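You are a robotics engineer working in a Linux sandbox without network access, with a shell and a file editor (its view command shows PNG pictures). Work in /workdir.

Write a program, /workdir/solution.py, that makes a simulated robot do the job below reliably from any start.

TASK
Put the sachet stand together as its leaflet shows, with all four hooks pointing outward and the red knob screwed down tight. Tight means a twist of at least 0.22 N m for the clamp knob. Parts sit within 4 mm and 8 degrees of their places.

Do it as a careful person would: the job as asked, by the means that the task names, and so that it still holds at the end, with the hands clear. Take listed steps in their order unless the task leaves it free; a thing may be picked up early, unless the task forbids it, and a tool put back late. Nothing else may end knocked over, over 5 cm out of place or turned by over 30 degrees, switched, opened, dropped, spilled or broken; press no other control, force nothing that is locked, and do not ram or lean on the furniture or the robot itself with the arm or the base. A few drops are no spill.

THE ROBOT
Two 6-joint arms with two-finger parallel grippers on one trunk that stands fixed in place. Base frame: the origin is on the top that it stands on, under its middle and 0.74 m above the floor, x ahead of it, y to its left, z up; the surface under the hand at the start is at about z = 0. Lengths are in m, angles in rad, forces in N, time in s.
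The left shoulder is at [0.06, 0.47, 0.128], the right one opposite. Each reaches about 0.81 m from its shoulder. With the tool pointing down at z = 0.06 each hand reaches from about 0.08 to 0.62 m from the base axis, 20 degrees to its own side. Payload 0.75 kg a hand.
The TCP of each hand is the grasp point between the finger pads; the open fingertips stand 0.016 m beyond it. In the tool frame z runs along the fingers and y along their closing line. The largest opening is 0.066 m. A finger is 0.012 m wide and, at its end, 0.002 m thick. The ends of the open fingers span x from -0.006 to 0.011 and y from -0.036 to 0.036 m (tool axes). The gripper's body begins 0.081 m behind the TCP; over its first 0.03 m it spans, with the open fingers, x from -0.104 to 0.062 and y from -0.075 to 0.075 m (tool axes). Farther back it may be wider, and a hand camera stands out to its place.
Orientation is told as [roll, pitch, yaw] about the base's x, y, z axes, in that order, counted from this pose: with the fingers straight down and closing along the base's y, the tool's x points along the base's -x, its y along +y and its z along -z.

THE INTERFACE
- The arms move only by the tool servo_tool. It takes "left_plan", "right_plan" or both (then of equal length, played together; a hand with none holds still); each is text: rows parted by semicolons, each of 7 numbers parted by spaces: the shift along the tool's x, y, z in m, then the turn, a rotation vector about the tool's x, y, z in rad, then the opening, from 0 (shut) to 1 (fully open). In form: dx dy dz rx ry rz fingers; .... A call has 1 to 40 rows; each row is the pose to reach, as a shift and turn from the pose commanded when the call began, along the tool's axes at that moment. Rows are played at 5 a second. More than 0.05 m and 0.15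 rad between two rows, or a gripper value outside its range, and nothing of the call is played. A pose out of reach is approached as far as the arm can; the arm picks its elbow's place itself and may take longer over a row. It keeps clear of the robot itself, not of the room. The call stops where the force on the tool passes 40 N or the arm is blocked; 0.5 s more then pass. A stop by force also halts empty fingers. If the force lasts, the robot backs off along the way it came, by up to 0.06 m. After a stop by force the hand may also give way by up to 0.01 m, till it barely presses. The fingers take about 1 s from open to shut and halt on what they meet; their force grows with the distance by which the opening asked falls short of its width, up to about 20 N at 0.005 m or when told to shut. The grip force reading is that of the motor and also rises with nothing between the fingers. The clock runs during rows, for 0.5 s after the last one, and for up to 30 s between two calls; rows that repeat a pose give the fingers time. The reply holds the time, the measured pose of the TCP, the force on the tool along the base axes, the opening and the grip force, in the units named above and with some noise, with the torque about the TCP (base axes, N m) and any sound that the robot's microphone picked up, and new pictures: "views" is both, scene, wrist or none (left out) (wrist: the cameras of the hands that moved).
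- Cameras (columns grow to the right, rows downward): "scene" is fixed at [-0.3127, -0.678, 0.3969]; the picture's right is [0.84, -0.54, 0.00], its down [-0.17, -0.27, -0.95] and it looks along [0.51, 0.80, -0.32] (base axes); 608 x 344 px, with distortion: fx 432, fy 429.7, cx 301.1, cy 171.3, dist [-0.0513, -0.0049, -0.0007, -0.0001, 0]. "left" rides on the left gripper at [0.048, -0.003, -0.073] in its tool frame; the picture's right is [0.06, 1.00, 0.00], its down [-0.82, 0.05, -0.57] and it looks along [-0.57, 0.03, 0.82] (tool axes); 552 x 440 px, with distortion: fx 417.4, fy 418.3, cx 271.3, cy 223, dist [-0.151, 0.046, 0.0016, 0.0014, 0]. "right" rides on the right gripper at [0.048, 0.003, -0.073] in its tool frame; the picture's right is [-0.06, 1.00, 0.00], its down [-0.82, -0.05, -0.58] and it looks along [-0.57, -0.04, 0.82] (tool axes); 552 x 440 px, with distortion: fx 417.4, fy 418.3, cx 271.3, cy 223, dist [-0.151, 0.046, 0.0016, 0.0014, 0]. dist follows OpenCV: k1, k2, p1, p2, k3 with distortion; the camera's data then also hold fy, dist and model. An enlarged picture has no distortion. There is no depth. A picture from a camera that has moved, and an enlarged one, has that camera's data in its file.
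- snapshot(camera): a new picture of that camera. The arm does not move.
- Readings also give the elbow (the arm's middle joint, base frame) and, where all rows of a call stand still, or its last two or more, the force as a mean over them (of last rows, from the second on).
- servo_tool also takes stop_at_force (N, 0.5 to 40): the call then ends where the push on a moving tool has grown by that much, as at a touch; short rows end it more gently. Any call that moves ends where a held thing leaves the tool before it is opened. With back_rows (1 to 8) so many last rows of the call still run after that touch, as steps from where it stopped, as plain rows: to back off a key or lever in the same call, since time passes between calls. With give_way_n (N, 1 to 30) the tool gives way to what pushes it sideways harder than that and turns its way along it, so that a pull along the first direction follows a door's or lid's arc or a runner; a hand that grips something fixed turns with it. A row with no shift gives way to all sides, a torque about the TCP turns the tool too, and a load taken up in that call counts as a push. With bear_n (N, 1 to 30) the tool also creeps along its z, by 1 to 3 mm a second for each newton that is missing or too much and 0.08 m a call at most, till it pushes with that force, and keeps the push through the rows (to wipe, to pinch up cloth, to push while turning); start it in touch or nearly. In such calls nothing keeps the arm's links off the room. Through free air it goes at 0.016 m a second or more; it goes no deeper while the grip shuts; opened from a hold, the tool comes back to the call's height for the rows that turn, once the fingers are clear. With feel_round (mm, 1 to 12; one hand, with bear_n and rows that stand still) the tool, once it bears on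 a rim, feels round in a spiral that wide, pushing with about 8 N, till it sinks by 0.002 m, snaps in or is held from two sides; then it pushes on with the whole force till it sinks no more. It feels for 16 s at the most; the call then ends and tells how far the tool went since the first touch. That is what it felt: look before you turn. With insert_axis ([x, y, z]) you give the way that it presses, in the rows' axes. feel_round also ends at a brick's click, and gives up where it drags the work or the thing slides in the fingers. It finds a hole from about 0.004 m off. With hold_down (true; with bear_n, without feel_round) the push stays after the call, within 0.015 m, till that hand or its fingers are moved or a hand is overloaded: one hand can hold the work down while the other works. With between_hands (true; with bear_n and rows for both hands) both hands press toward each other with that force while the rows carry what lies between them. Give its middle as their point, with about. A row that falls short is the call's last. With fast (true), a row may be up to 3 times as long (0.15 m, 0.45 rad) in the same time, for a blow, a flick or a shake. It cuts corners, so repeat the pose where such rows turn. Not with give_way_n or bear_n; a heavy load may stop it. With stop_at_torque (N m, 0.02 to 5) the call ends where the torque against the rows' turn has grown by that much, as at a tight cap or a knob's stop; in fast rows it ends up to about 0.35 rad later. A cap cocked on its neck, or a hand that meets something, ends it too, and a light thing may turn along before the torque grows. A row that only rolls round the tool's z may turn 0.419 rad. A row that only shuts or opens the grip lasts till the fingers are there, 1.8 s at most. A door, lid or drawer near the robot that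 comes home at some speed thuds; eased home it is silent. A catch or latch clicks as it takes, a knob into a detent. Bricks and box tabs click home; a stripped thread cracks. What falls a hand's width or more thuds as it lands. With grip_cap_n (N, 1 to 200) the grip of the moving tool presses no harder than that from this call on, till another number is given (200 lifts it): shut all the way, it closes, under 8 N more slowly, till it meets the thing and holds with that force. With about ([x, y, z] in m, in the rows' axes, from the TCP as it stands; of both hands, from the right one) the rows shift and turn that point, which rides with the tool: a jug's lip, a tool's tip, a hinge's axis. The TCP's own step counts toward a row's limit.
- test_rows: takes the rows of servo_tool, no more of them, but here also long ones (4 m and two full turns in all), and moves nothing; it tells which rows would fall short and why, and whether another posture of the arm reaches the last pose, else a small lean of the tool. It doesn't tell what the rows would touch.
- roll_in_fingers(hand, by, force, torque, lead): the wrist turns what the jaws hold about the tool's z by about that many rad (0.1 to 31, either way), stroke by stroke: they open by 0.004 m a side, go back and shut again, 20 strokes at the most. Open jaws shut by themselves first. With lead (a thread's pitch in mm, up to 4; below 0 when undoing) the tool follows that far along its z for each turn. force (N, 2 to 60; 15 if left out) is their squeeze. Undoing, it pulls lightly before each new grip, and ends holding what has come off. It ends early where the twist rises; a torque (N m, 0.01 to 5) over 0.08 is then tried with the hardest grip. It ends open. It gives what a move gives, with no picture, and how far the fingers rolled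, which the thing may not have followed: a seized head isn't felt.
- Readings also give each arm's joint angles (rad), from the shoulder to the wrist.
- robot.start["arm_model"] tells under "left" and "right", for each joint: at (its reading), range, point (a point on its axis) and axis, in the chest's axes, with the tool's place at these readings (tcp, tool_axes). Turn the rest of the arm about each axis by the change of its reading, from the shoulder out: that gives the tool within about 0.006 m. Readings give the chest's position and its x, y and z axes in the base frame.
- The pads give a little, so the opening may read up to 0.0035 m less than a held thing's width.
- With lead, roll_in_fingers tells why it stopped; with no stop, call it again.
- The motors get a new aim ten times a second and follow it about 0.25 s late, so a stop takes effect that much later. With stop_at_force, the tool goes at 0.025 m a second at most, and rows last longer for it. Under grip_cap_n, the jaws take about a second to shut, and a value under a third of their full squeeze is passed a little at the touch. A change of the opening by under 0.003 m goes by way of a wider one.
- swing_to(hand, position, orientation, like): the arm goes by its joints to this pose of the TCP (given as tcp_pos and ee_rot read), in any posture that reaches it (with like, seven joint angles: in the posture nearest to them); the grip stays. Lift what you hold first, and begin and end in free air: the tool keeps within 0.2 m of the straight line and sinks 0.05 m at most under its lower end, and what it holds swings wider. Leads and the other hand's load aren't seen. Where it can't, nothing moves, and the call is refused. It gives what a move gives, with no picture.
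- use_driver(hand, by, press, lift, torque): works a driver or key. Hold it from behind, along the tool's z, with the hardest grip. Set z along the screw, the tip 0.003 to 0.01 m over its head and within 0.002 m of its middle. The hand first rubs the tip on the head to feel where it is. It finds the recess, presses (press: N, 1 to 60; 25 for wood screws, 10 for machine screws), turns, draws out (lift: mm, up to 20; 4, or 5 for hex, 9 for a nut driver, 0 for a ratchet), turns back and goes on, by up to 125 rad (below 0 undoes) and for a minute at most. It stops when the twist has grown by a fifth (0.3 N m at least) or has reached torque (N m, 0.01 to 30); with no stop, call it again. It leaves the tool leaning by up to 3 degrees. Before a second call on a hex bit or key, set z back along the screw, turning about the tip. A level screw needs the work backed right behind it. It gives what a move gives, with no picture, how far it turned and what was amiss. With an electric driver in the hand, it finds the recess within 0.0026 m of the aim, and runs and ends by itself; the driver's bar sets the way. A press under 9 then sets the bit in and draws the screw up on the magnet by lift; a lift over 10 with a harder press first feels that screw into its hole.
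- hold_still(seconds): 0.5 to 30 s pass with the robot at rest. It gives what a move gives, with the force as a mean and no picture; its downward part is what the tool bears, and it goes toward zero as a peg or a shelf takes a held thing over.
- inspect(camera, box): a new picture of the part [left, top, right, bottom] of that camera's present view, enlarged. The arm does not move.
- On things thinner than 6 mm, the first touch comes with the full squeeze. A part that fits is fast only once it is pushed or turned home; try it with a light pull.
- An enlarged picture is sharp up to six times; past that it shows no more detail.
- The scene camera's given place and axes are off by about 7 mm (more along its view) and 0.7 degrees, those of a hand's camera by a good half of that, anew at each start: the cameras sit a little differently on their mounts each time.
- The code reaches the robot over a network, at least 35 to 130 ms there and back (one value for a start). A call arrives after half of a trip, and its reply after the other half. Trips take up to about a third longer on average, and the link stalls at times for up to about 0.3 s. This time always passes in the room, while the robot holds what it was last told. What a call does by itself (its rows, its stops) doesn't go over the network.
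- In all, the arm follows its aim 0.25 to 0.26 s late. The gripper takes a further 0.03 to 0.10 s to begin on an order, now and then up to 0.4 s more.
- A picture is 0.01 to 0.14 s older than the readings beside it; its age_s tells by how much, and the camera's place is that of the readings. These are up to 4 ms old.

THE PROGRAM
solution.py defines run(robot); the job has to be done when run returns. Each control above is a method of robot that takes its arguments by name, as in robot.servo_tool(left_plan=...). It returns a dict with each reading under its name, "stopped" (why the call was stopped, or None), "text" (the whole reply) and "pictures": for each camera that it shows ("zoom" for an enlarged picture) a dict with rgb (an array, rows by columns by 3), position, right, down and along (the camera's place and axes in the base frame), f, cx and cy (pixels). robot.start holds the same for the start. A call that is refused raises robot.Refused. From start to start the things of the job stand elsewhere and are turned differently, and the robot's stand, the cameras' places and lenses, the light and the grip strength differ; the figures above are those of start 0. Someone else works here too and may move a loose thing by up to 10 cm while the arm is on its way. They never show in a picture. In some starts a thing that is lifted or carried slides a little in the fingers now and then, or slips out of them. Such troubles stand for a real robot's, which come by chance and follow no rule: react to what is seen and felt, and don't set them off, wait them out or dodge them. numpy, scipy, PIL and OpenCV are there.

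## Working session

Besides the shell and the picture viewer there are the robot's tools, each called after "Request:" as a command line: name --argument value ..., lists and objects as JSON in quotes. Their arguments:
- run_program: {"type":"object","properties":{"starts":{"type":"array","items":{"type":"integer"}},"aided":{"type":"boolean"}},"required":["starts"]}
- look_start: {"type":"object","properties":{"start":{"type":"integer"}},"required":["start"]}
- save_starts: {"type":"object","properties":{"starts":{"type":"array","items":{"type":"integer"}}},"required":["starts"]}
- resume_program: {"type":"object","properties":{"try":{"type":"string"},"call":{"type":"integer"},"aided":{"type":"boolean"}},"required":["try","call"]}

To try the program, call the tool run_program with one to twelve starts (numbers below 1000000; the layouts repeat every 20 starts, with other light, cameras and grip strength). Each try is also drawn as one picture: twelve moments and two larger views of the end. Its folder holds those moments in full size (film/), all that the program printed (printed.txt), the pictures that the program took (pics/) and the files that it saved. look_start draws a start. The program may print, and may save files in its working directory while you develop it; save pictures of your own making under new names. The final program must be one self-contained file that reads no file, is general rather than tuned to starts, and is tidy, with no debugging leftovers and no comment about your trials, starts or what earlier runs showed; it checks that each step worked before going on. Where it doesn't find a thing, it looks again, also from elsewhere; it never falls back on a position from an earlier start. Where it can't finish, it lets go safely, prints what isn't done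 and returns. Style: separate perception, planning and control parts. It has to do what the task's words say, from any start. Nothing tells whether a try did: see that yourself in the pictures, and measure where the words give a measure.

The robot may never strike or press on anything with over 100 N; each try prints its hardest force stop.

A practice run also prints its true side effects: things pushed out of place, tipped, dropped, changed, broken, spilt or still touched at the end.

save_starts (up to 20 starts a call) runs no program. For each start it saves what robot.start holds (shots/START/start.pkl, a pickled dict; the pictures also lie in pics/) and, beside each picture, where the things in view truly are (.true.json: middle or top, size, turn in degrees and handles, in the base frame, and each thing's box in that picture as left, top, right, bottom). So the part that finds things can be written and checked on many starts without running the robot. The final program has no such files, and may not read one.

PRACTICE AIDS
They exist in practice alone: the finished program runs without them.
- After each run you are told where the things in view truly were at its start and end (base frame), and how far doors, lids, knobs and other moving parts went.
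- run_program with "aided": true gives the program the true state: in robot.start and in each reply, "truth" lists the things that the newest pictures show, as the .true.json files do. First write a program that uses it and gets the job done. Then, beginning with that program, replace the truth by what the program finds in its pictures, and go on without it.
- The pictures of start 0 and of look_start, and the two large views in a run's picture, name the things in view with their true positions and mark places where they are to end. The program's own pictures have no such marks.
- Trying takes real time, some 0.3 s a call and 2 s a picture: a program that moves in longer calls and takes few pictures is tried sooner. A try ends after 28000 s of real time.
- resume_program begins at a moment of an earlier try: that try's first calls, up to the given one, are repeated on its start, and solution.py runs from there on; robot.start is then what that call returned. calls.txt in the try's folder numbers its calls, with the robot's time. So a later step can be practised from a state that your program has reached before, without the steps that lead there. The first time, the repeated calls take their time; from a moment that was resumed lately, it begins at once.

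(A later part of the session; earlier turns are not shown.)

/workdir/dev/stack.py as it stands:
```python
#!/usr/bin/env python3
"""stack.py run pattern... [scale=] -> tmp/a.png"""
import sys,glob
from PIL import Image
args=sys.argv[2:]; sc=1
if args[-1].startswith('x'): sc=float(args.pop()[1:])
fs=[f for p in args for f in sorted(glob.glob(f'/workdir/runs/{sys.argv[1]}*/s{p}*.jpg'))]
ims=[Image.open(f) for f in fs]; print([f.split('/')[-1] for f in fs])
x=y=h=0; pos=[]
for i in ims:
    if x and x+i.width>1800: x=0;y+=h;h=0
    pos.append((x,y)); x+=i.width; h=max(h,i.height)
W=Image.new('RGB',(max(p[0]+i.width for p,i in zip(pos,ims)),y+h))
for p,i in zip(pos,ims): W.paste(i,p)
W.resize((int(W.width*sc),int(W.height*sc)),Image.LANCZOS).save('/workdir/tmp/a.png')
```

```bash
cd /workdir && grep "^\[" runs/020_start14/log.txt | sed -n '/^\[5[0-3][0-9]/,/^\[60[0-9]/p' | cut -c1-170 | head -70; ls runs/020_start14/s5[3-9]*; grep "^\[" runs/020_start14/log.txt | sed -n '/^\[68[0-9]/,/^\[82[0-9]/p' | grep -v "fix " | cut -c1-170 | head -90
```

```text
[501 887.0]    study hook 10 [0.8]
[501 887.0] follow hook [ 0.6 -0.5  0.2  0.6 -1.5  0.3]
[502 889.4]    settled right [-0.7 -0.1  0.5 -1.   1.3  5.2]
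[503 890.7] closed right 2.7 4.0
[508 893.7]    study hook 2 [0.71, 0.73, 0.46]
[508 893.7] load hook [-0.4  0.4 -0.1  1.1  0.9  1.4]
[508 893.7]    fix right [ 0.3  0.4  0.1 -0.   0.1  0. ] [array([-0.1, -0.2, -0.1,  0.1, -0. ,  0. ]), array([ 0.2, -0.1,  0.1,  0. ,  0. , -0. ])]
[508 893.7] CHECKPOINT step
[509 898.1] DROP hook [ 279.  -154.8  163.5  -62.6   41.6  -50.2]
[511 901.0] SETBACK dropped on purpose
[511 901.0] CHECKPOINT step
[521 907.9]    study knob 2 [0.96]
[521 907.9]    study knob 2 [0.89]
[521 907.9]    study knob 2 [0.92]
[521 907.9]    study hook 16 [0.15, 0.1, 0.31]
[525 917.2]    study knob 2 [0.95]
[525 917.2]    study knob 2 [0.93]
[525 917.2]    study knob 2 [0.89]
[525 917.2]    study hook 16 [0.17, 0.33, 0.11]
[529 927.0] search hook 0.11 [ 327.9  528.7   16.2    0.1    0.3 -120.5]
[529 927.0] search hook 0.23 [291.7 421.3   6.9 -82.1 -43.7  42.8]
[532 937.9] search hook 0.19 [342.7 384.8   7.  -71.3 -65.3  64.9]
[532 937.9] search hook 0.78 [ 282.4 -376.2   21.5  127.9  124.9    4. ]
[532 937.9]   shaken 0.8 [ 281.1 -376.6   22.3  124.4  121.6    8.8]
[532 937.9] CHECKPOINT step
[532 937.9] plan 15.2 hook right [62,0,11|0.0,0.0,1.0|x-1.0] goal 0
[536 972.2]    study hook 12 [0.52]
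[536 972.2] follow hook [ 0.9  0.9  0.   0.5  0.5 -0.1]
[538 976.3]    settled right [-0.6  0.5  0.1  1.8  4.3 -2.4]
[540 977.5]    study hook 12 [0.62]
[540 977.5] follow hook [ 0.4 -0.4  0.1  0.7 -0.4  0.2]
[543 982.3]    settled right [-0.3 -0.5 -0.5  2.  -1.  -3.2]
[544 983.5] closed right 2.5 4.0
[549 986.3]    study hook 2 [0.73, 0.55, 0.4]
[549 986.3] load hook [ 0.1  0.2  0.3 -0.9 -0.2  0. ]
[549 986.3]    fix right [ 0.6 -0.   0.6 -0.1  0.1 -0.2] [array([-0.1, -0. ,  0.2,  0. , -0. ,  0. ]), array([-0.1,  0.2, -0.1, -0. , -0. ,  0. ])]
[549 986.3] CHECKPOINT step
[549 986.3] pass on 40 [24,-3,7|0.0,-0.9,-0.4|x+1.0]
[553 995.6]    study hook 10 [0.25, 0.47]
[553 995.6] SETBACK the hook is not seen in the hand
[553 995.6] CHECKPOINT step
[556 998.2]    study hook 10 [0.0, 0.49]
[560 1002.4]    study hook 10 [0.47, 0.5]
[560 1002.4] load hook [ 0.1 -0.   0.   0.1 -0.2  0.4]
[560 1002.4]    fix right [ 0.2  0.2 -0.  -0.   0.  -0. ] [array([-0.1, -0. ,  0. ,  0. , -0. , -0. ])]
[560 1002.4] pass on 40 [24,-3,7|0.0,-0.9,-0.4|x+1.0]
[564 1008.4]    study hook 10 [0.33, 0.49]
[564 1008.4] SETBACK the hook is not seen in the hand
[564 1008.4] CHECKPOINT step
[567 1011.3]    study hook 10 [0.33, 0.5]
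[567 1011.3] load hook [-0.1  0.   0.2 -0.3 -0.2 -0. ]
[567 1011.3]    fix right [ 0.   0.2  0.  -0.   0.  -0. ] [array([-0., -0.,  0.,  0., -0., -0.])]
[567 1011.3] pass on 40 [24,-3,7|0.0,-0.9,-0.4|x+1.0]
[571 1016.5]    study hook 10 [0.33, 0.49]
[571 1016.5] SETBACK the hook is not seen in the hand
[571 1016.5] CHECKPOINT step
[574 1019.1]    study hook 10 [0.33, 0.5]
[578 1023.7]    study hook 10 [0.55, 0.48]
[578 1023.7] load hook [ 0.1  0.  -0.   0.1 -0.1 -0. ]
[578 1023.7]    fix right [ 0.3  0.2 -0.1  0.   0.   0. ] [array([-0.1,  0. ,  0. , -0. , -0. , -0. ])]
[578 1023.7] pass on 40 [24,-3,7|0.0,-0.9,-0.4|x+1.0]
[582 1030.0]    study hook 10 [0.25, 0.5]
[582 1030.0] SETBACK the hook is not seen in the hand
[582 1030.0] CHECKPOINT step
[585 1033.3]    study hook 10 [0.25, 0.5]
[589 1038.1]    study hook 10 [0.51, 0.51]
[589 1038.1] load hook [ 0.1 -0.  -0.1  0.1  0.   0. ]
[589 1038.1]    fix right [ 0.3  0.2 -0.1  0.   0.   0. ] [array([-0.1, -0. ,  0. , -0. , -0. , -0. ])]
[589 1038.1] pass on 40 [24,-3,7|0.0,-0.9,-0.4|x+1.0]
[593 1044.7]    study hook 10 [0.4, 0.48]
runs/020_start14/s532_72_find.jpg
runs/020_start14/s536_73_follow.jpg
runs/020_start14/s540_74_follow.jpg
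runs/020_start14/s549_75_load.jpg
runs/020_start14/s553_76_unseen.jpg
runs/020_start14/s556_77_unseen.jpg
runs/020_start14/s560_78_load.jpg
runs/020_start14/s564_79_unseen.jpg
runs/020_start14/s567_80_load.jpg
runs/020_start14/s571_81_unseen.jpg
runs/020_start14/s574_82_unseen.jpg
runs/020_start14/s578_83_load.jpg
runs/020_start14/s582_84_unseen.jpg
runs/020_start14/s585_85_unseen.jpg
runs/020_start14/s589_86_load.jpg
runs/020_start14/s593_87_unseen.jpg
runs/020_start14/s596_88_unseen.jpg
[680 1144.9]    study hook 10 [0.5, 0.51]
[680 1144.9] load hook [ 0.   0.  -0.  -0.1 -0.1 -0. ]
[680 1144.9] pass on 40 [24,-3,7|0.0,-0.9,-0.4|x+1.0]
[684 1150.7]    study hook 10 [0.25, 0.5]
[684 1150.7] SETBACK the hook is not seen in the hand
[684 1150.7] CHECKPOINT step
[687 1153.6]    study hook 10 [0.33, 0.49]
[691 1158.4]    study hook 10 [0.55, 0.5]
[691 1158.4] load hook [ 0.  -0.  -0.   0.1 -0.1  0. ]
[691 1158.4] pass on 40 [24,-3,7|0.0,-0.9,-0.4|x+1.0]
[695 1164.8]    study hook 10 [0.25, 0.5]
[695 1164.8] SETBACK the hook is not seen in the hand
[695 1164.8] CHECKPOINT step
[698 1167.9]    study hook 10 [0.25, 0.49]
[702 1172.7]    study hook 10 [0.47, 0.48]
[707 1182.9]    study hook 2 [0.71, 0.69, 0.61]
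[707 1182.9] load hook [-0.6 -0.   0.  -0.2  0.7 -0.1]
[708 1185.9]    settled right [-0.4 -0.1 -1.4 -1.  -1.3 -5.2]
[717 1197.3]    study knob 2 [0.96]
[717 1197.3]    study knob 2 [0.9]
[717 1197.3]    study knob 2 [0.9]
[717 1197.3]    study hook 16 [0.2, 0.1, 0.11]
[721 1206.3]    study knob 2 [0.95]
[721 1206.3]    study knob 2 [0.89]
[721 1206.3]    study knob 2 [0.89]
[721 1206.3]    study hook 16 [0.29, 0.16, 0.12]
[725 1215.1] search hook 0.18 [343.2 384.4   7.  -71.2 -65.3  65.6]
[725 1215.1] search hook 0.88 [ 287.  -159.8   31.2 -168.2  -63.1   -3. ]
[725 1215.1]   shaken 0.88 [ 287.  -159.8   31.3 -168.2  -63.2   -3. ]
[725 1215.1] CHECKPOINT step
[725 1215.1] plan 15.0 hook right [62,0,11|0.0,0.0,1.0|x-1.0] goal 0
[729 1246.9]    study hook 12 [0.64]
[729 1246.9] follow hook [ 0.2  0.5  0.1 -0.2 -0.7  0.7]
[731 1250.7]    settled right [ 0.4 -0.7  0.3 -3.2  6.2 -0.5]
[733 1251.9]    study hook 2 [0.74]
[733 1251.9] follow hook [ 0.9 -0.2  0.3 -0.  -0.2  0.1]
[737 1257.0]    settled right [-0.1 -0.6 -3.8 -0.2  6.5 -5.4]
[738 1258.3] closed right 0.0 4.0
[739 1260.5] SETBACK the fingers missed the hook
[739 1260.5] CHECKPOINT step
[740 1263.0] plan 15.3 hook left [23,1,8|-0.6,0.8,-0.0|x+0.8] goal 1
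[746 1278.7]    study hook 2 [0.87]
[746 1278.7] follow hook [-0.5  0.2 -0.1 -0.4 -0.4  0.1]
[748 1282.1]    settled left [ 1.  -0.1  2.5 -4.1 -6.1  8.9]
[750 1283.2]    study hook 5 [0.87]
[750 1283.2] follow hook [-0.4  0.4  0.3 -0.3 -1.2 -0.1]
[752 1286.2]    settled left [ 0.3 -0.5  0.4 -3.2 -3.1 -2. ]
[753 1287.4] closed left 2.3 4.0
[758 1290.2]    study hook 10 [0.66, 0.6, 0.64]
[758 1290.2] load hook [-0.6  0.3 -0.2  1.3  0.2  0.6]
[758 1290.2] CHECKPOINT step
[764 1303.3]    study knob 2 [0.91]
[764 1303.3]    study knob 2 [0.88]
[764 1303.3]    study knob 8 [0.69]
[764 1303.3]    study hook 2 [0.75, 0.58, 0.51]
[764 1303.3] load hook [ 0.8 -0.1 -1.5  0.1  0.1 -0. ]
[764 1303.3] miss [ 9.2 -0.6 23.9] [ 0.5 -0.4  0.2]
[769 1314.7]    settled left [ 0.2  0.7 -0.  -1.8 -4.6  4. ]
[773 1315.8]    study knob 2 [0.9]
[773 1315.8]    study knob 2 [0.87]
[773 1315.8]    study knob 2 [0.73]
[773 1315.8]    study hook 2 [0.76, 0.43, 0.54]
[773 1315.8] load hook [-0.1 -0.  -0.   0.4 -0.1 -0.3]
[773 1315.8] miss [ 0.4  0.2 19.4] [ 0.6  0.1 -0.1]
[778 1323.8]    study knob 2 [0.88]
[778 1323.8]    study knob 2 [0.9]
[778 1323.8]    study knob 8 [0.63]
[778 1323.8]    study hook 2 [0.77, 0.42, 0.52]
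[778 1323.8] load hook [ 0.2  0.  -0.2 -0.8 -0.3  0.7]
[778 1323.8] miss [ 0.8 -0.9  9.4] [-1.1  0.3  0.2]
[783 1331.4]    study knob 2 [0.89]
[783 1331.4]    study knob 2 [0.89]
[783 1331.4]    study knob 8 [0.66]
[783 1331.4]    study hook 2 [0.77, 0.29, 0.5]
[783 1331.4] load hook [ 0.2  0.1 -0.1  0.1 -0.   0.1]
[783 1331.4] miss [ 1.  -0.3  0.3] [ 0.8  0.3 -0.3]
[789 1340.4]    study knob 2 [0.89]
[789 1340.4]    study knob 2 [0.89]
[789 1340.4]    study knob 2 [0.84]
[789 1340.4]    study hook 2 [0.72, 0.33, 0.66]
[789 1340.4] seat hook [ 1.  -0.3  0.2  0.1  0.6 -0.4]
[789 1340.4] CHECKPOINT step
[789 1340.4] plan 12.6 hook right [61,0,10|-0.3,0.0,0.9|x-0.9] goal 0
[795 1356.8]    study hook 12 [0.58]
[795 1356.8] follow hook [ 0.3 -0.2  0.1 -0.2 -0.4 -0.2]
[797 1360.5]    settled right [-0.1  0.2  2.4  5.8 -4.7  1.7]
[799 1361.6]    study hook 12 [0.68]
[799 1361.6] follow hook [ 0.7  0.1  0.1 -0.3 -0.4  0.1]
[803 1367.8]    settled right [ -1.3  -0.9  -6.2 -13.2  14.3   0.8]
[804 1369.0] closed right 0.2 4.0
```

```bash
cd /workdir && cat src/40_vision.py
```

```text
# ======================================================================================
# Perception: fitting shapes to the edges in pictures
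# ======================================================================================

SEARCH_LIMIT = 120  # pixels
CONVINCING, SURE = 0.55, 0.72  # shares of an outline that lie on edges


class View:
    """One picture, with its lens, the robot's bodies that screen it and the maps that the edge search reads."""

    def __init__(self, picture, camera, screens=(), riders=()):
        self.camera, self.fixed_screens = camera, list(screens)
        self.riders = [body.moved(inv(camera.frame)) for body in riders]
        self.rgb = picture["rgb"]
        self.size = np.array(self.rgb.shape[1::-1])
        self.focal = np.array([picture["f"], picture.get("fy", picture["f"])])
        self.centre = np.array([picture["cx"], picture["cy"]])
        self.dist = np.asarray(picture.get("dist", np.zeros(5)), float)
        colour = cv2.GaussianBlur(self.rgb.astype(np.float32), (0, 0), 0.7)
        r, g, b = np.moveaxis(colour, 2, 0)
        total = r + g + b + 30
        yellow = np.clip(((g - b) - 0.6 * np.abs(r - g)) / total * 6 - 0.25, 0, 1)
        red = np.clip(((r - g) - np.maximum(g - b, 0)) / total * 6 - 0.2, 0, 1)
        wood = np.clip((r - b) / total * 8 - 0.3, 0, 1)
        self.shade = np.sqrt(colour / 255 + 0.01)
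        self.tint = np.dstack([yellow, red, wood]).astype(np.float32)
        self.heeded = np.ones(self.rgb.shape[:2], bool)  # the pixels whose edges count
        self.fields = {}

    @property
    def screens(self):
        return self.fixed_screens + [body.moved(self.camera.frame) for body in self.riders]

    def edge_fields(self, coarse):
        """Smoothed edge directions on a grid that is coarse pixels wide: two maps for each paint."""
        if coarse not in self.fields:
            gx, gy = (cv2.Sobel(self.shade, -1, i, 1 - i, scale=0.25) for i in (1, 0))
            power = (gx * gx + gy * gy).sum(2) + 0.025 ** 2
            maps = [(gx * gx - gy * gy).sum(2) / power, 2 * (gx * gy).sum(2) / power]
            for tint in np.moveaxis(self.tint, 2, 0):
                gx, gy = (cv2.Sobel(tint, -1, i, 1 - i, scale=-0.25) for i in (1, 0))
                maps += [g / np.sqrt(gx * gx + gy * gy + 0.15 ** 2) for g in (gx, gy)]
            free = self.searched()
            smooth = [cv2.GaussianBlur(m * free, (0, 0), 0.6 * coarse)[::coarse, ::coarse] for m in maps]
            self.fields[coarse] = np.pad(smooth, ((0, 0), *[(SEARCH_LIMIT // coarse + 2,) * 2] * 2))
        return self.fields[coarse]

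    def covered(self, bodies, border):
        """Mask of the pixels that the bodies cover, with a border so many pixels wide."""
        mask = np.zeros(self.heeded.shape, np.uint8)
        for body in bodies:
            for solid in body.shape.solids:
                points = apply(inv(self.camera.frame) @ body.frame, solid.probes)
                points = points[points[:, 2] > 0.7 * np.linalg.norm(points[:, :2], axis=1)]
                if len(points) > 2:
                    cv2.fillConvexPoly(mask, cv2.convexHull(np.rint(self.project(points)).astype(np.int32)), 1)
        return widened(mask, border)

    def searched(self):
        return self.heeded & ~self.covered(self.screens, 3)

    def changes(self, earlier):
        """Mask of what has changed since an earlier view from about the same place."""
        pixels = np.indices(self.size).T
        sources = earlier.pixels(self.on_level(pixels, 0.01)).reshape(pixels.shape).astype(np.float32)
        then, kernel = cv2.remap(earlier.shade, sources, None, cv2.INTER_LINEAR), np.ones((5, 5))
        then *= np.median(self.shade / (then + 1e-6), (0, 1))
        excess = np.maximum(cv2.erode(then, kernel) - self.shade, self.shade - cv2.dilate(then, kernel)).max(2)
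        return widened(cv2.blur(excess.clip(0, 0.08), (3, 3)) > 0.03, 7)

    def project(self, points):
        """Pixels of points that are given in the camera's axes."""
        x, y = (points[:, :2] / np.maximum(points[:, 2:], 1e-3)).T
        k1, k2, p1, p2, _ = self.dist
        r2 = np.minimum(x * x + y * y, 1.5)
        scale = 1 + k1 * r2 + k2 * r2 * r2
        bent = np.c_[x * scale + 2 * p1 * x * y + p2 * (r2 + 2 * x * x), y * scale + 2 * p2 * x * y + p1 * (r2 + 2 * y * y)]
        return bent * self.focal + self.centre

    def pixels(self, points):
        return self.project(apply(inv(self.camera.frame), np.atleast_2d(points)))

    def on_level(self, pixels, height):
        """Points at this height that the pixels show."""
        matrix = np.array([[self.focal[0], 0, self.centre[0]], [0, self.focal[1], self.centre[1]], [0, 0, 1]])
        flat = cv2.undistortPoints(np.reshape(pixels, (-1, 1, 2)).astype(float), matrix, self.dist)[:, 0]
        rays = np.c_[flat, np.ones(len(flat))] @ self.camera.frame[:3, :3].T
        eye = self.camera.frame[:3, 3]
        return eye + rays * (height - eye[2]) / np.minimum(rays[:, 2:], -1e-3)

    def outline(self, body, blockers=(), step=5.0):
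        return Outline(self, body, [*self.screens, *blockers], step)

    def contains(self, pixels, border=3):
        return ((pixels >= border) & (pixels <= self.size - 1 - border)).all(-1)

    def shows(self, points, blockers=(), border=3):
        """Which points lie in the picture with nothing in front of them."""
        points = np.atleast_2d(points)
        seen = apply(inv(self.camera.frame), points)
        shown = (seen[:, 2] > 0.015) & self.contains(self.project(seen), border)
        shown[shown] = unhidden(self.camera.frame[:3, 3], points[shown], [*self.screens, *blockers])
        return shown

    def scale(self, point):
        """Pixels per metre at a point."""
        return self.focal[0] / np.linalg.norm(point - self.camera.frame[:3, 3])


def widened(mask, border):
    return cv2.dilate(mask.astype(np.uint8), np.ones((2 * border + 1,) * 2)) > 0


def unhidden(eye, points, blockers):
    free = np.ones(len(points), bool)
    rays = unit(points - eye)
    for body in blockers:
        offset = body.centre - eye
        if not (offset @ offset - np.maximum(rays @ offset, 0) ** 2 < (body.shape.radius + 3 * body.margin) ** 2).any():
            continue
        back = inv(body.frame)
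        local_eye, local = apply(back, eye), apply(back, points)
        for solid in body.shape.solids:
            free[free] = ~solid.hides(local_eye, local[free], body.margin)
    return free


class Outline:
    """Sample points on the edges of a body that a view should show."""

    def __init__(self, view, body, blockers=(), step=5.0):
        shape = body.shape
        to_camera = inv(view.camera.frame) @ body.frame
        eye = inv(to_camera)[:3, 3]
        tail, head = shape.points[shape.tail], shape.points[shape.head]
        sight = unit(eye - (tail + head) / 2)
        left, right = (shape.left * sight).sum(1), (shape.right * sight).sum(1)
        border = left * right < 0
        edges = np.flatnonzero(border | (shape.crease & (left > 0.05) & (right > 0.05)))
        depth = np.minimum(apply(to_camera, tail[edges])[:, 2], apply(to_camera, head[edges])[:, 2])
        across = np.linalg.norm(np.cross(head[edges] - tail[edges], sight[edges]), axis=1)
        steps = np.minimum(across * view.focal[0] / np.maximum(depth, 0.04) / step, 250)
        counts = np.diff(np.floor(np.r_[0.5, 0.5 + np.cumsum(steps)])).astype(int)
        edge = np.repeat(edges, counts)
        rank = np.arange(len(edge)) - np.repeat(np.cumsum(counts) - counts, counts)
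        share = ((rank + 0.5) / np.repeat(counts, counts))[:, None]
        points = tail[edge] * (1 - share) + head[edge] * share
        bulge = unit(shape.left[edge] + shape.right[edge])
        sideways = unit(np.cross(head[edge] - tail[edge], eye - points))
        bulge[border[edge]] = (sideways * np.sign((sideways * bulge).sum(1, keepdims=True)))[border[edge]]
        points += bulge * shape.rounding[edge, None]
        seen = apply(to_camera, points)
        keep = (seen[:, 2] > 0.015) & view.contains(view.project(seen))
        for k, solid in enumerate(shape.solids):
            test = keep & (shape.owner[edge] != k)
            buried = (solid.gap(points[test]) < 0.05 * MM) & (shape.owner[edge[test]] < len(shape.solids))
            keep[test] = ~(buried | solid.hides(eye, points[test], 0.0))
        others = [other for other in blockers if other is not body]
        keep[keep] = unhidden(view.camera.frame[:3, 3], apply(body.frame, points[keep]), others)
        self.view, self.body = view, body
        self.edge, self.share, self.points, self.bulge = edge[keep], share[keep], points[keep], bulge[keep]
        self.weight = np.where(shape.paint[self.edge] == WIRE, 0.2, np.where(border[self.edge], 1.0, 0.5))
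        self.paint = np.where(border[self.edge], shape.paint[self.edge], PLAIN)
        self.pixels = view.project(seen[keep])
        self.heeded = view.heeded[tuple(self.pixels.astype(int).T[::-1])]

        def moved(direction):
            return view.project(apply(to_camera, self.points + 0.1 * MM * unit(direction))) - self.pixels

        self.along = unit(moved(head[self.edge] - tail[self.edge]))
        self.normals = self.along[:, ::-1] * (1, -1)
        outward = (moved(self.bulge) * self.normals).sum(1)
        self.normals[outward < 0] *= -1

    def contrast(self, reach):
        """Strength of an edge at each whole-pixel offset along each normal."""
        offsets = np.arange(-reach - 1, reach + 2)

        def slopes(image):
            total = 0
            for side in (-1.5, 0, 1.5):
                at = (self.pixels + side * self.along)[:, None] + offsets[:, None] * self.normals[:, None]
                total = total + cv2.remap(image, at.astype(np.float32), None, cv2.INTER_LINEAR,
                                          borderMode=cv2.BORDER_REPLICATE)
            return (total[:, :-2] - total[:, 2:]) / 3

        strength = np.linalg.norm(slopes(self.view.shade), axis=2)
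        tint = slopes(self.view.tint)
        for paint in (YELLOW, RED, WOOD):
            rows = self.paint == paint
            falling = cv2.blur(tint[rows, :, paint - 1], (3, 1)) if rows.any() else 0
            strength[rows] *= 0.35 + np.clip(falling * 6, -0.3, 1.5)
        return strength

    def match(self, reach, displacement=0.0):
        """Find the picture's edge near each sample, displaced as told; sets found (pixels) and trust (0 to 1)."""
        self.pixels = self.pixels + displacement
        self.found, self.trust = self.pixels, np.zeros(len(self.pixels))
        if len(self.pixels):
            strength = self.contrast(reach + 1)
            before, middle, after = strength[:, :-2], strength[:, 1:-1], strength[:, 2:]
            offsets = np.arange(-reach, reach + 1)
            merit = np.sqrt(middle) * ((middle >= before) & (middle > after)) * np.exp(-(offsets / (reach + 1.0)) ** 2)
            best = np.arange(len(merit)), merit.argmax(1)
            a, b, c = before[best], middle[best], after[best]
            offset = offsets[best[1]] + np.clip(0.5 * (c - a) / np.maximum(2 * b - a - c, 1e-6), -0.5, 0.5)
            self.found = self.pixels + offset[:, None] * self.normals
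            self.trust = np.clip((b - 0.012) / 0.04, 0, 1) * (merit[best] > 0) * self.heeded
        return self

    def misfit(self):
        """Distances in pixels to the found edges, and their change with the body's and the camera's pose."""
        to_camera = inv(self.view.camera.frame) @ self.body.frame
        seen = apply(to_camera, self.points)
        errors = ((self.view.project(seen) - self.found) * self.normals).sum(1)
        scaled = self.normals * self.view.focal / seen[:, 2:]
        pull = np.c_[scaled, -(scaled * seen[:, :2]).sum(1) / seen[:, 2]]
        local = pull @ to_camera[:3, :3]
        return errors, np.c_[local, np.cross(self.points, local)], -np.c_[pull, np.cross(seen, pull)]

    def hits(self):
        return (self.trust * (np.abs(self.misfit()[0]) < 1.2)) @ self.weight


def best_shift(outlines, reach, coarse=2):
    """The shift in pixels that lays outlines best on the edges of their common picture, and its score."""
    pixels, normals, paints = (np.concatenate(column) for column in zip(*((o.pixels, o.normals, o.paint) for o in outlines)))
    if len(pixels) < 8:
        return np.zeros(2), 0.0
    cells = max(1, int(min(reach, SEARCH_LIMIT) / coarse))
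    corner = SEARCH_LIMIT // coarse + 2 - cells
    fields = outlines[0].view.edge_fields(coarse)[:, corner:, corner:]
    windows = np.lib.stride_tricks.sliding_window_view(fields, (2 * cells + 1,) * 2, (1, 2))
    total = np.zeros((2 * cells + 1,) * 2, np.float32)
    for (u, v), (x, y), paint in zip(np.rint(pixels / coarse).astype(int), normals.tolist(), paints):
        if paint in (YELLOW, RED, WOOD):
            total += 1.5 * x * windows[2 * paint, v, u] + 1.5 * y * windows[2 * paint + 1, v, u]
        else:
            total += (x * x - y * y) * windows[0, v, u] + 2 * x * y * windows[1, v, u]
    offsets = np.arange(-cells, cells + 1)
    total *= 1 - 0.08 * (offsets ** 2 + offsets[:, None] ** 2) / cells ** 2
    row, column = np.unravel_index(total.argmax(), total.shape)
    return offsets[[column, row]] * float(coarse), float(total.max()) / (len(pixels) + 10)


class Tie:
    """Expected pose of a body in the axes of an anchor body or of the base, and how sure that is.

    The deviations count in the anchor's axes at the body's origin, or else in a pivot frame on the body.
    """

    def __init__(self, subject, sigma, anchor=None, frame=None, pivot=None):
        self.subject, self.sigma, self.anchor = subject, sigma, anchor
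        self.frame = self.present() if frame is None else frame
        self.pivot = pose(self.frame[:3, :3].T) if pivot is None else pivot
        self.axes = adjoint(inv(self.pivot))

    def origin(self):
        return IDENTITY if self.anchor is None else self.anchor.frame

    def present(self):
        return inv(self.origin()) @ self.subject.frame

    def scatter(self):
        """Put the body at a random pose that the tie allows."""
        self.subject.frame = self.origin() @ self.frame @ self.pivot @ frame_of(RANDOM.normal(0, self.sigma)) @ inv(self.pivot)

    def misfit(self):
        slopes = [(self.subject, self.axes), (self.anchor, -self.axes @ adjoint(inv(self.present())))]
        return twist_of(inv(self.frame @ self.pivot) @ self.present() @ self.pivot), 1 / self.sigma ** 2, slopes


class OffsetTie:
    """Keeps a hand's joint offsets small."""

    def __init__(self, hand):
        self.subject = hand.offsets

    def misfit(self):
        return self.subject.angles, np.full(6, (2.5 * DEG) ** -2), [(self.subject, np.eye(6))]


class ArmTie:
    """A hand's camera is where the joint readings, their offsets and the camera's mount put it."""

    def __init__(self, camera, hand, sigma):
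        self.subject, self.hand, self.q, self.sigma = camera, hand, hand.q, sigma

    def misfit(self):
        expected = self.hand.tool_at(self.q) @ self.hand.mount.frame
        by_joints = np.kron(np.eye(2), expected[:3, :3].T) @ self.hand.jacobian(self.q, expected[:3, 3])
        slopes = [(self.subject, np.eye(6)), (self.hand.mount, -np.eye(6)), (self.hand.offsets, -by_joints)]
        return twist_of(inv(expected) @ self.subject.frame), 1 / self.sigma ** 2, slopes


def adjust(ties, outlines, noise, tolerance):
    """One step of least squares for the ties' subjects; edges farther off than tolerance pixels count less."""
    free = list(dict.fromkeys(tie.subject for tie in ties))
    columns = {subject: slice(6 * k, 6 * k + 6) for k, subject in enumerate(free)}
    terms = [tie.misfit() for tie in ties]
    for outline in outlines:
        errors, by_body, by_camera = outline.misfit()
        weights = outline.weight * outline.trust / (1 + (errors / tolerance) ** 2) ** 2 / noise ** 2
        terms.append((errors, weights, [(outline.body, by_body), (outline.view.camera, by_camera)]))
    normal, gradient = np.zeros((6 * len(free),) * 2), np.zeros(6 * len(free))
    for errors, weights, slopes in terms:
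        slopes = [(columns[subject], slope) for subject, slope in slopes if subject in columns]
        for rows, slope in slopes:
            gradient[rows] += slope.T @ (errors * weights)
            for other_rows, other in slopes:
                normal[rows, other_rows] += slope.T @ (other * weights[:, None])
    for subject, change in zip(free, np.linalg.solve(normal, -gradient).reshape(-1, 6)):
        subject.move(change)


def fit(sights, ties, blockers=(), reaches=(8, 5, 3, 2), step=5.0, matched=()):
    """Move the ties' subjects until each (view, body) in sights lies on its picture's edges; returns the outlines."""
    for reach in reaches:
        outlines = [view.outline(body, blockers, step).match(reach) for view, body in sights]
        for share in (0.5, 0.35, 0.25):
            adjust(ties, [*outlines, *matched], 2 * share * reach, share * reach)
    return outlines


def support(outlines, doubt=3):
    """Share of the outlines' samples that lie on an edge of their picture; a few samples prove little."""
    return sum(outline.hits() for outline in outlines) / (sum(outline.weight.sum() for outline in outlines) + doubt)


def evidence(outlines):
    """Samples that lie on an edge, less half of those that do not."""
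    return sum(1.5 * outline.hits() - 0.5 * outline.weight.sum() for outline in outlines)


Attempt = collections.namedtuple("Attempt", "evidence support outlines ties frames")


class Study:
    """A fit that grows step by step: what has been matched stays in it."""

    def __init__(self, blockers, ties=()):
        self.blockers, self.ties, self.outlines = blockers, list(ties), []

    def snap(self, views, bodies, ties):
        """Slide the bodies' outlines as a whole onto each picture, and move the ties' subjects to suit."""
        outlines = []
        for view in views:
            group = [view.outline(body, self.blockers) for body in bodies]
            largest = max(group, key=lambda outline: len(outline.points)).body
            pixels, _ = best_shift(group, 12 * MM * view.scale(largest.centre))
            outlines += [outline.match(4, pixels) for outline in group]
        for tolerance in (np.inf, 12, 5):
            adjust(ties, outlines + self.outlines, 3, tolerance)

    def attempt(self, views, bodies, unsure, number):
        """One fit: the first from where things are, later ones from starts scattered as the unsure ties allow."""
        ties = list(dict.fromkeys(self.ties + unsure))
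        for tie in unsure if number > 1 else ():
            tie.scatter()
        if number:
            self.snap(views if number % 2 else [views[number // 2 % len(views)]], bodies, ties)
        outlines = fit(list(itertools.product(views, bodies)), ties, self.blockers, (8, 5, 3, 2), matched=self.outlines)
        return Attempt(evidence(outlines), support(outlines), outlines, ties, frames_of(ties))

    def add(self, views, bodies, unsure, tries, wider=None):
        """Fit bodies in views, if need be with wider ties; all is undone if no view bears the best attempt out."""
        start, attempts = frames_of(self.ties + unsure), []
        for number in range(tries * (4 if wider else 1)):
            put_back(start)
            attempts.append(self.attempt(views, bodies, unsure if number < tries else wider, number))
            best = max(attempts, key=lambda attempt: attempt.evidence - 4 * (attempt.ties != attempts[0].ties))
            if number and best.support > (SURE if number < tries - 1 else CONVINCING):
                break
        put_back(best.frames)
        shares = {view: support([outline for outline in best.outlines if outline.view is view], 2 + 2 * len(views)) for view in views}
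        log("   study", bodies[-1].kind.name, len(attempts), [round(float(share), 2) for share in shares.values()])  #D
        if max(shares.values()) < CONVINCING - 0.05:
            put_back(start)
            return False
        self.ties = best.ties
        self.outlines += [outline for outline in best.outlines if shares[outline.view] > 0.3]
        return True

    def polish(self):
        sights = [(outline.view, outline.body) for outline in self.outlines]
        self.outlines = fit(sights, self.ties, self.blockers, (4, 3, 2, 2), 4)


def frames_of(ties):
    return {tie.subject: tie.subject.frame for tie in ties}


def put_back(frames):
    for body, frame in frames.items():
        body.frame = frame
```

```bash
cd /workdir && python3 dev/stack.py 020_start14 "553*" "560*" "549*" x0.9
```

```text
['s553_76_unseen.jpg', 's560_78_load.jpg', 's549_75_load.jpg']
```

View /workdir/tmp/a.png

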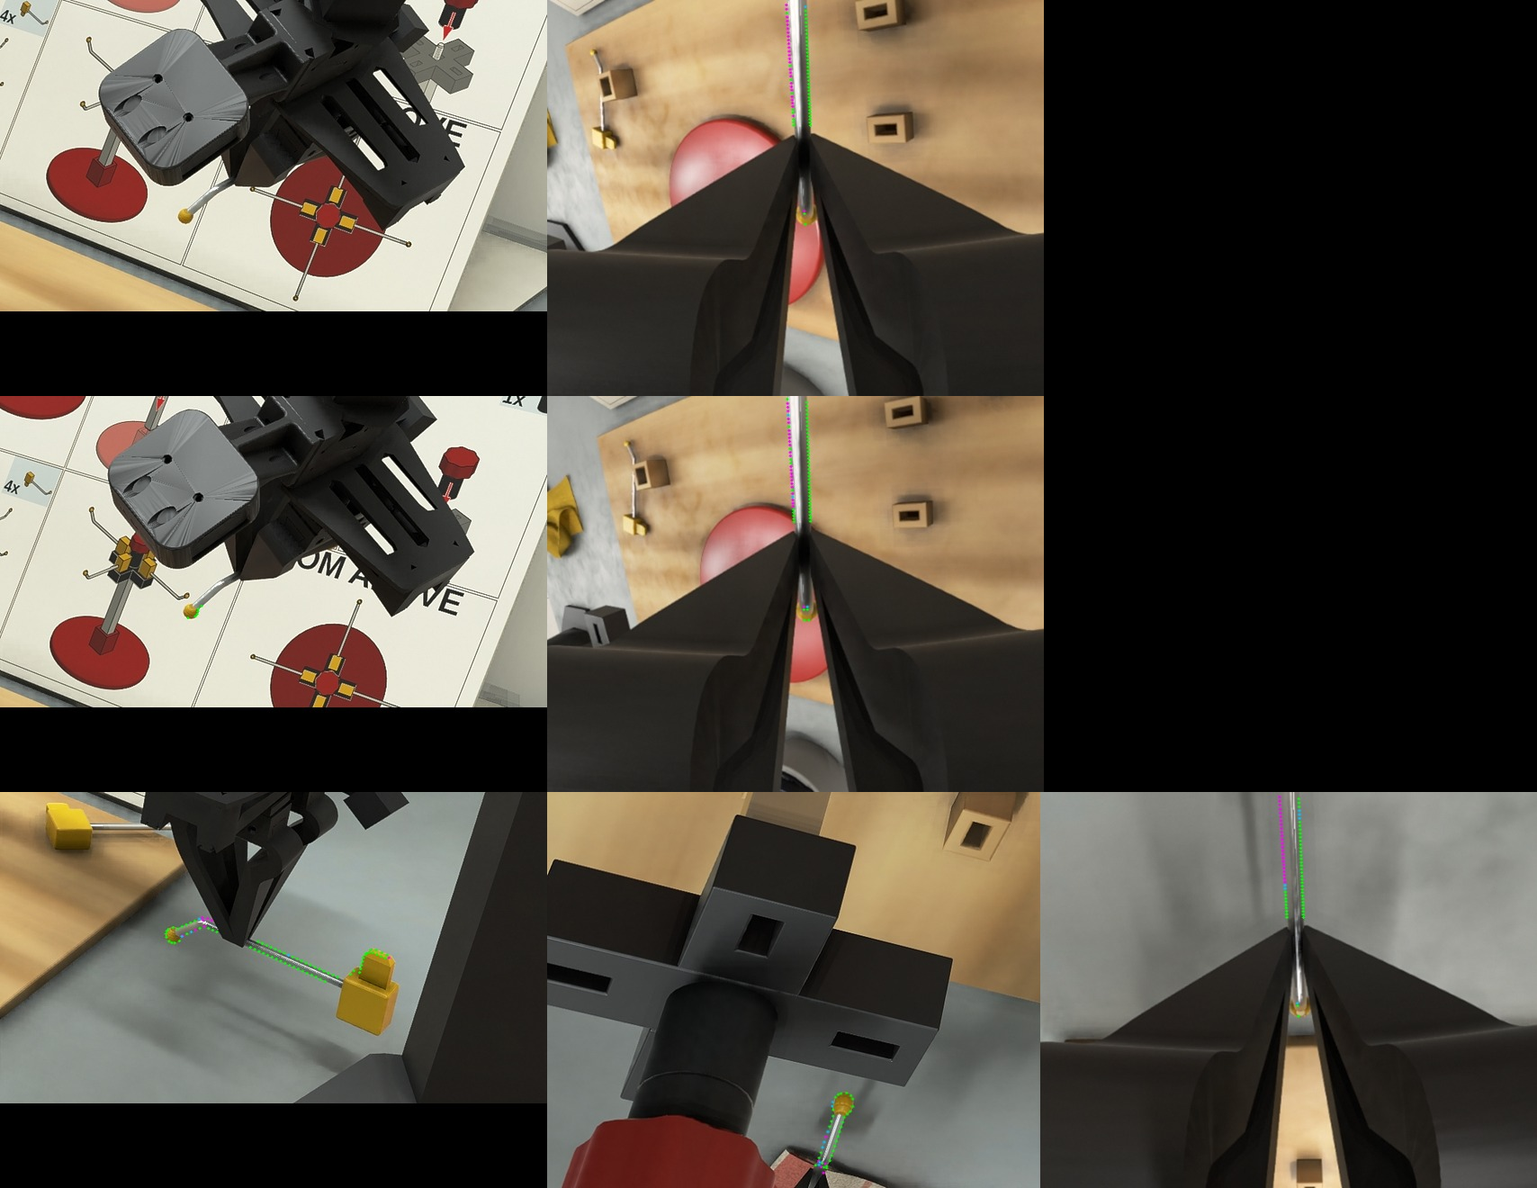

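```bash
cd /workdir && cat dev/lib.py dev/replay.py | head -80; cat tmp/t5.py | head -60
```

```text
import glob,pickle,sys,os,json,time
os.environ.setdefault('OPENBLAS_NUM_THREADS','1')
for _f in sorted(glob.glob('/workdir/src/[0-9]*.py')): exec(compile(open(_f).read(),_f,'exec'))
np.set_printoptions(precision=3,suppress=True,linewidth=190)
from PIL import Image
def log(*a): print(*a)
campose=camera_frame
def draw(view,bodies,blockers=(),scale=1,reach=2,label='',screens=False):
    im=cv2.resize(view.rgb,None,fx=scale,fy=scale,interpolation=cv2.INTER_CUBIC)
    if screens:
        m=cv2.resize(view.searched().astype(np.uint8),None,fx=scale,fy=scale,interpolation=0); im[m==0]=im[m==0]*.7+np.array([0,0,76])
    for b in bodies:
        if b.frame is None: continue
        o=Outline(view,b,[*view.screens,*blockers],4).match(reach)
        if not len(o.pixels): continue
        e=np.abs(o.misfit()[0])
        for p,t,ee in zip(o.pixels,o.trust,e):
            c=(0,255,0) if t>.5 and ee<1 else (0,200,255) if t>.3 and ee<2 else (255,0,255)
            cv2.circle(im,tuple((((p+.5)*scale-.5)*8).astype(int)),8 if scale>1 else 6,c,-1,cv2.LINE_AA,3)
    cv2.putText(im,label,(4,14),0,.5,(255,0,255),1,cv2.LINE_AA)
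    return im
def sheet(ims,out='/workdir/tmp/a.png',cols=3,scale=1):
    if scale!=1: ims=[cv2.resize(i,None,fx=scale,fy=scale,interpolation=cv2.INTER_AREA) for i in ims]
    h=max(i.shape[0] for i in ims);w=max(i.shape[1] for i in ims);cols=min(cols,len(ims))
    W=np.zeros((h*((len(ims)+cols-1)//cols),w*cols,3),np.uint8)
    for k,i in enumerate(ims): W[k//cols*h:k//cols*h+i.shape[0],k%cols*w:k%cols*w+i.shape[1]]=i
    Image.fromarray(W).save(out)
def gname(g): return '[%d,%d,%d|%.1f,%.1f,%.1f|x%+.1f]'%(*(apply(g.frame,FINGERTIP)*1e3).round(),*g.frame[:3,2],g.frame[0,0])
def tw(T): t=twist_of(T); return np.r_[t[:3]*1e3,t[3:]/DEG].round(1)
def fat(rep):
    if isinstance(rep,dict) and rep.get('pictures'):
        rep=dict(rep); rep['pictures']={k:{**p,'rgb':cv2.imdecode(np.frombuffer(p['rgb'],np.uint8),1)} for k,p in rep['pictures'].items()}
    return rep
def calls_of(run): return pickle.load(open(run+'/calls.pkl','rb'))
def shot(*a): pass
def checkpoint(*a): pass
# offline replay of recorded calls from a checkpoint:  job=replay('012_start4',167,call); then call perception code
exec(open('/workdir/dev/lib.py').read())
_w=open('/workdir/dev/wrap.py').read()
exec(_w[_w.index('_SKIP ='):_w.index('def checkpoint')]); _T=[0,0,0]
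exec(_w[_w.index('def shot'):_w.index('class _Recorder')].replace('"s%03d_%02d_%s.jpg"','"/workdir/tmp/shots/s%03d_%02d_%s.jpg"'))
os.makedirs('/workdir/tmp/shots',exist_ok=True)
_cache={}
class Replay:
    class Refused(Exception): pass
    def __init__(s,run):
        d=glob.glob('/workdir/runs/'+run+'*')[0]
        if d not in _cache: _cache.clear(); _cache[d]=calls_of(d)
        s.C=_cache[d]; s.start=fat(s.C[0][2]); s.k=0
        s.first=sum(1 for l in open(d+'/calls.txt') if l.strip()[:1].isdigit())-(len(s.C)-1)
    def goto(s,call):
        "to just before the last hold_still at or before this call"
        s.k=call-s.first; _T[1]=call
        while s.C[s.k][0]!='hold_still': s.k-=1
        s.k-=1
    def hold_still(s,**kw):
        s.k+=1
        while s.C[s.k][0]!='hold_still': s.k+=1
        return s.C[s.k][2]
    def picture(s,name,camera):
        k=s.k+1
        while k<len(s.C) and s.C[k][0] in('snapshot','inspect'):
            if s.C[k][0]==name and s.C[k][1]['camera']==camera: return fat(s.C[k][2])
            k+=1
        raise KeyError
    def snapshot(s,camera): return s.picture('snapshot',camera)
    def inspect(s,camera,box): return s.picture('inspect',camera)
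_view=Eyes.view
def _safe(s,*a):
    try: return _view(s,*a)
    except KeyError: return None
Eyes.view=_safe
def replay(run,ck,call=None):
    R=Replay(run); job=Job(R)
    state,n=pickle.load(open(glob.glob('/workdir/runs/'+run+'*')[0]+'/ck%03d.pkl'%ck,'rb'))
    for o,d in zip(_objects(job),state): vars(o).update({k:_unpack(job,v) for k,v in d.items()})
    R.goto(ck if call is None else call); job.R=R
    return job
exec(open('/workdir/dev/mock.py').read().split("if __name__")[0])
Job.review=lambda s:None; MOST_STEPS=14
def fr(v): return frame_of(np.r_[np.array(v[:3])*MM,np.array(v[3:])*DEG])
def built(w,n):
    for p,par in [(w.post,w.foot),(w.hub,w.post),(w.knob,w.hub)][:n]:
        p.parent=par; p.seat=JOINTS[p.kind].seats[0]; p.frame=par.frame@p.seat
    if n==3: w.knob.seat=shift(HUB_HALF*Z); w.knob.frame=w.hub.frame@w.knob.seat; w.knob_tight=True
N={'post':0,'hub':1,'knob':2,'hook':3}
def case(s,name,v):
    def alter(w):
        built(w,N[name]); part=w.hooks[0] if name=='hook' else getattr(w,name)
        if name=='hook':
            for h,seat in zip(w.hooks[1:],np.roll(range(4),s)): h.parent=w.hub; h.seat=JOINTS[HOOK].seats[seat]; h.frame=w.hub.frame@h.seat
        part.frame=fr(v) if not callable(v) else v(w,part)
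        print(name,tw(part.frame),(part.centre*1e3).round(),'rel',((part.centre-w.foot.frame[:3,3])*1e3).round()[:2],end=' ')
        w.undone=lambda:[] if part.parent else [name]
    mock(s,alter)
def stray(seed):
    rng=np.random.default_rng(seed)
    def f(w,part):
        k=part.kind
        while True:
            p=np.r_[w.foot.frame[:2,3]+rng.normal(0,.13,2),0]
            st=rng.integers(len(k.stances))
            if k.wobbles[st]==np.inf or k is POST and st: continue
            F=shift(*p[:2],w.level(p))@turn(Z,rng.uniform(0,7))@k.stances[st]; F=w.rested(k,w.rested(k,F))
            if clear([Body(k.shape,F)],w.things(part,w.board),-.001) and apply(F,k.shape.points)[:,0].max()<.49: return F
    return f
if __name__=='__main__':
    if sys.argv[1]=='fixed':
        case(3,'post',[267.9,-24.6,65.3,-83.3,81.6,60.4])
        case(11,'post',[264.4,-17.5,36.4,-74,71.8,61])
        case(10,'knob',[449.6,170,32.5,40.4,101,-35.5])
    else:
        for s in range(int(sys.argv[2]),int(sys.argv[3])): case(s,sys.argv[1],stray(s))
```

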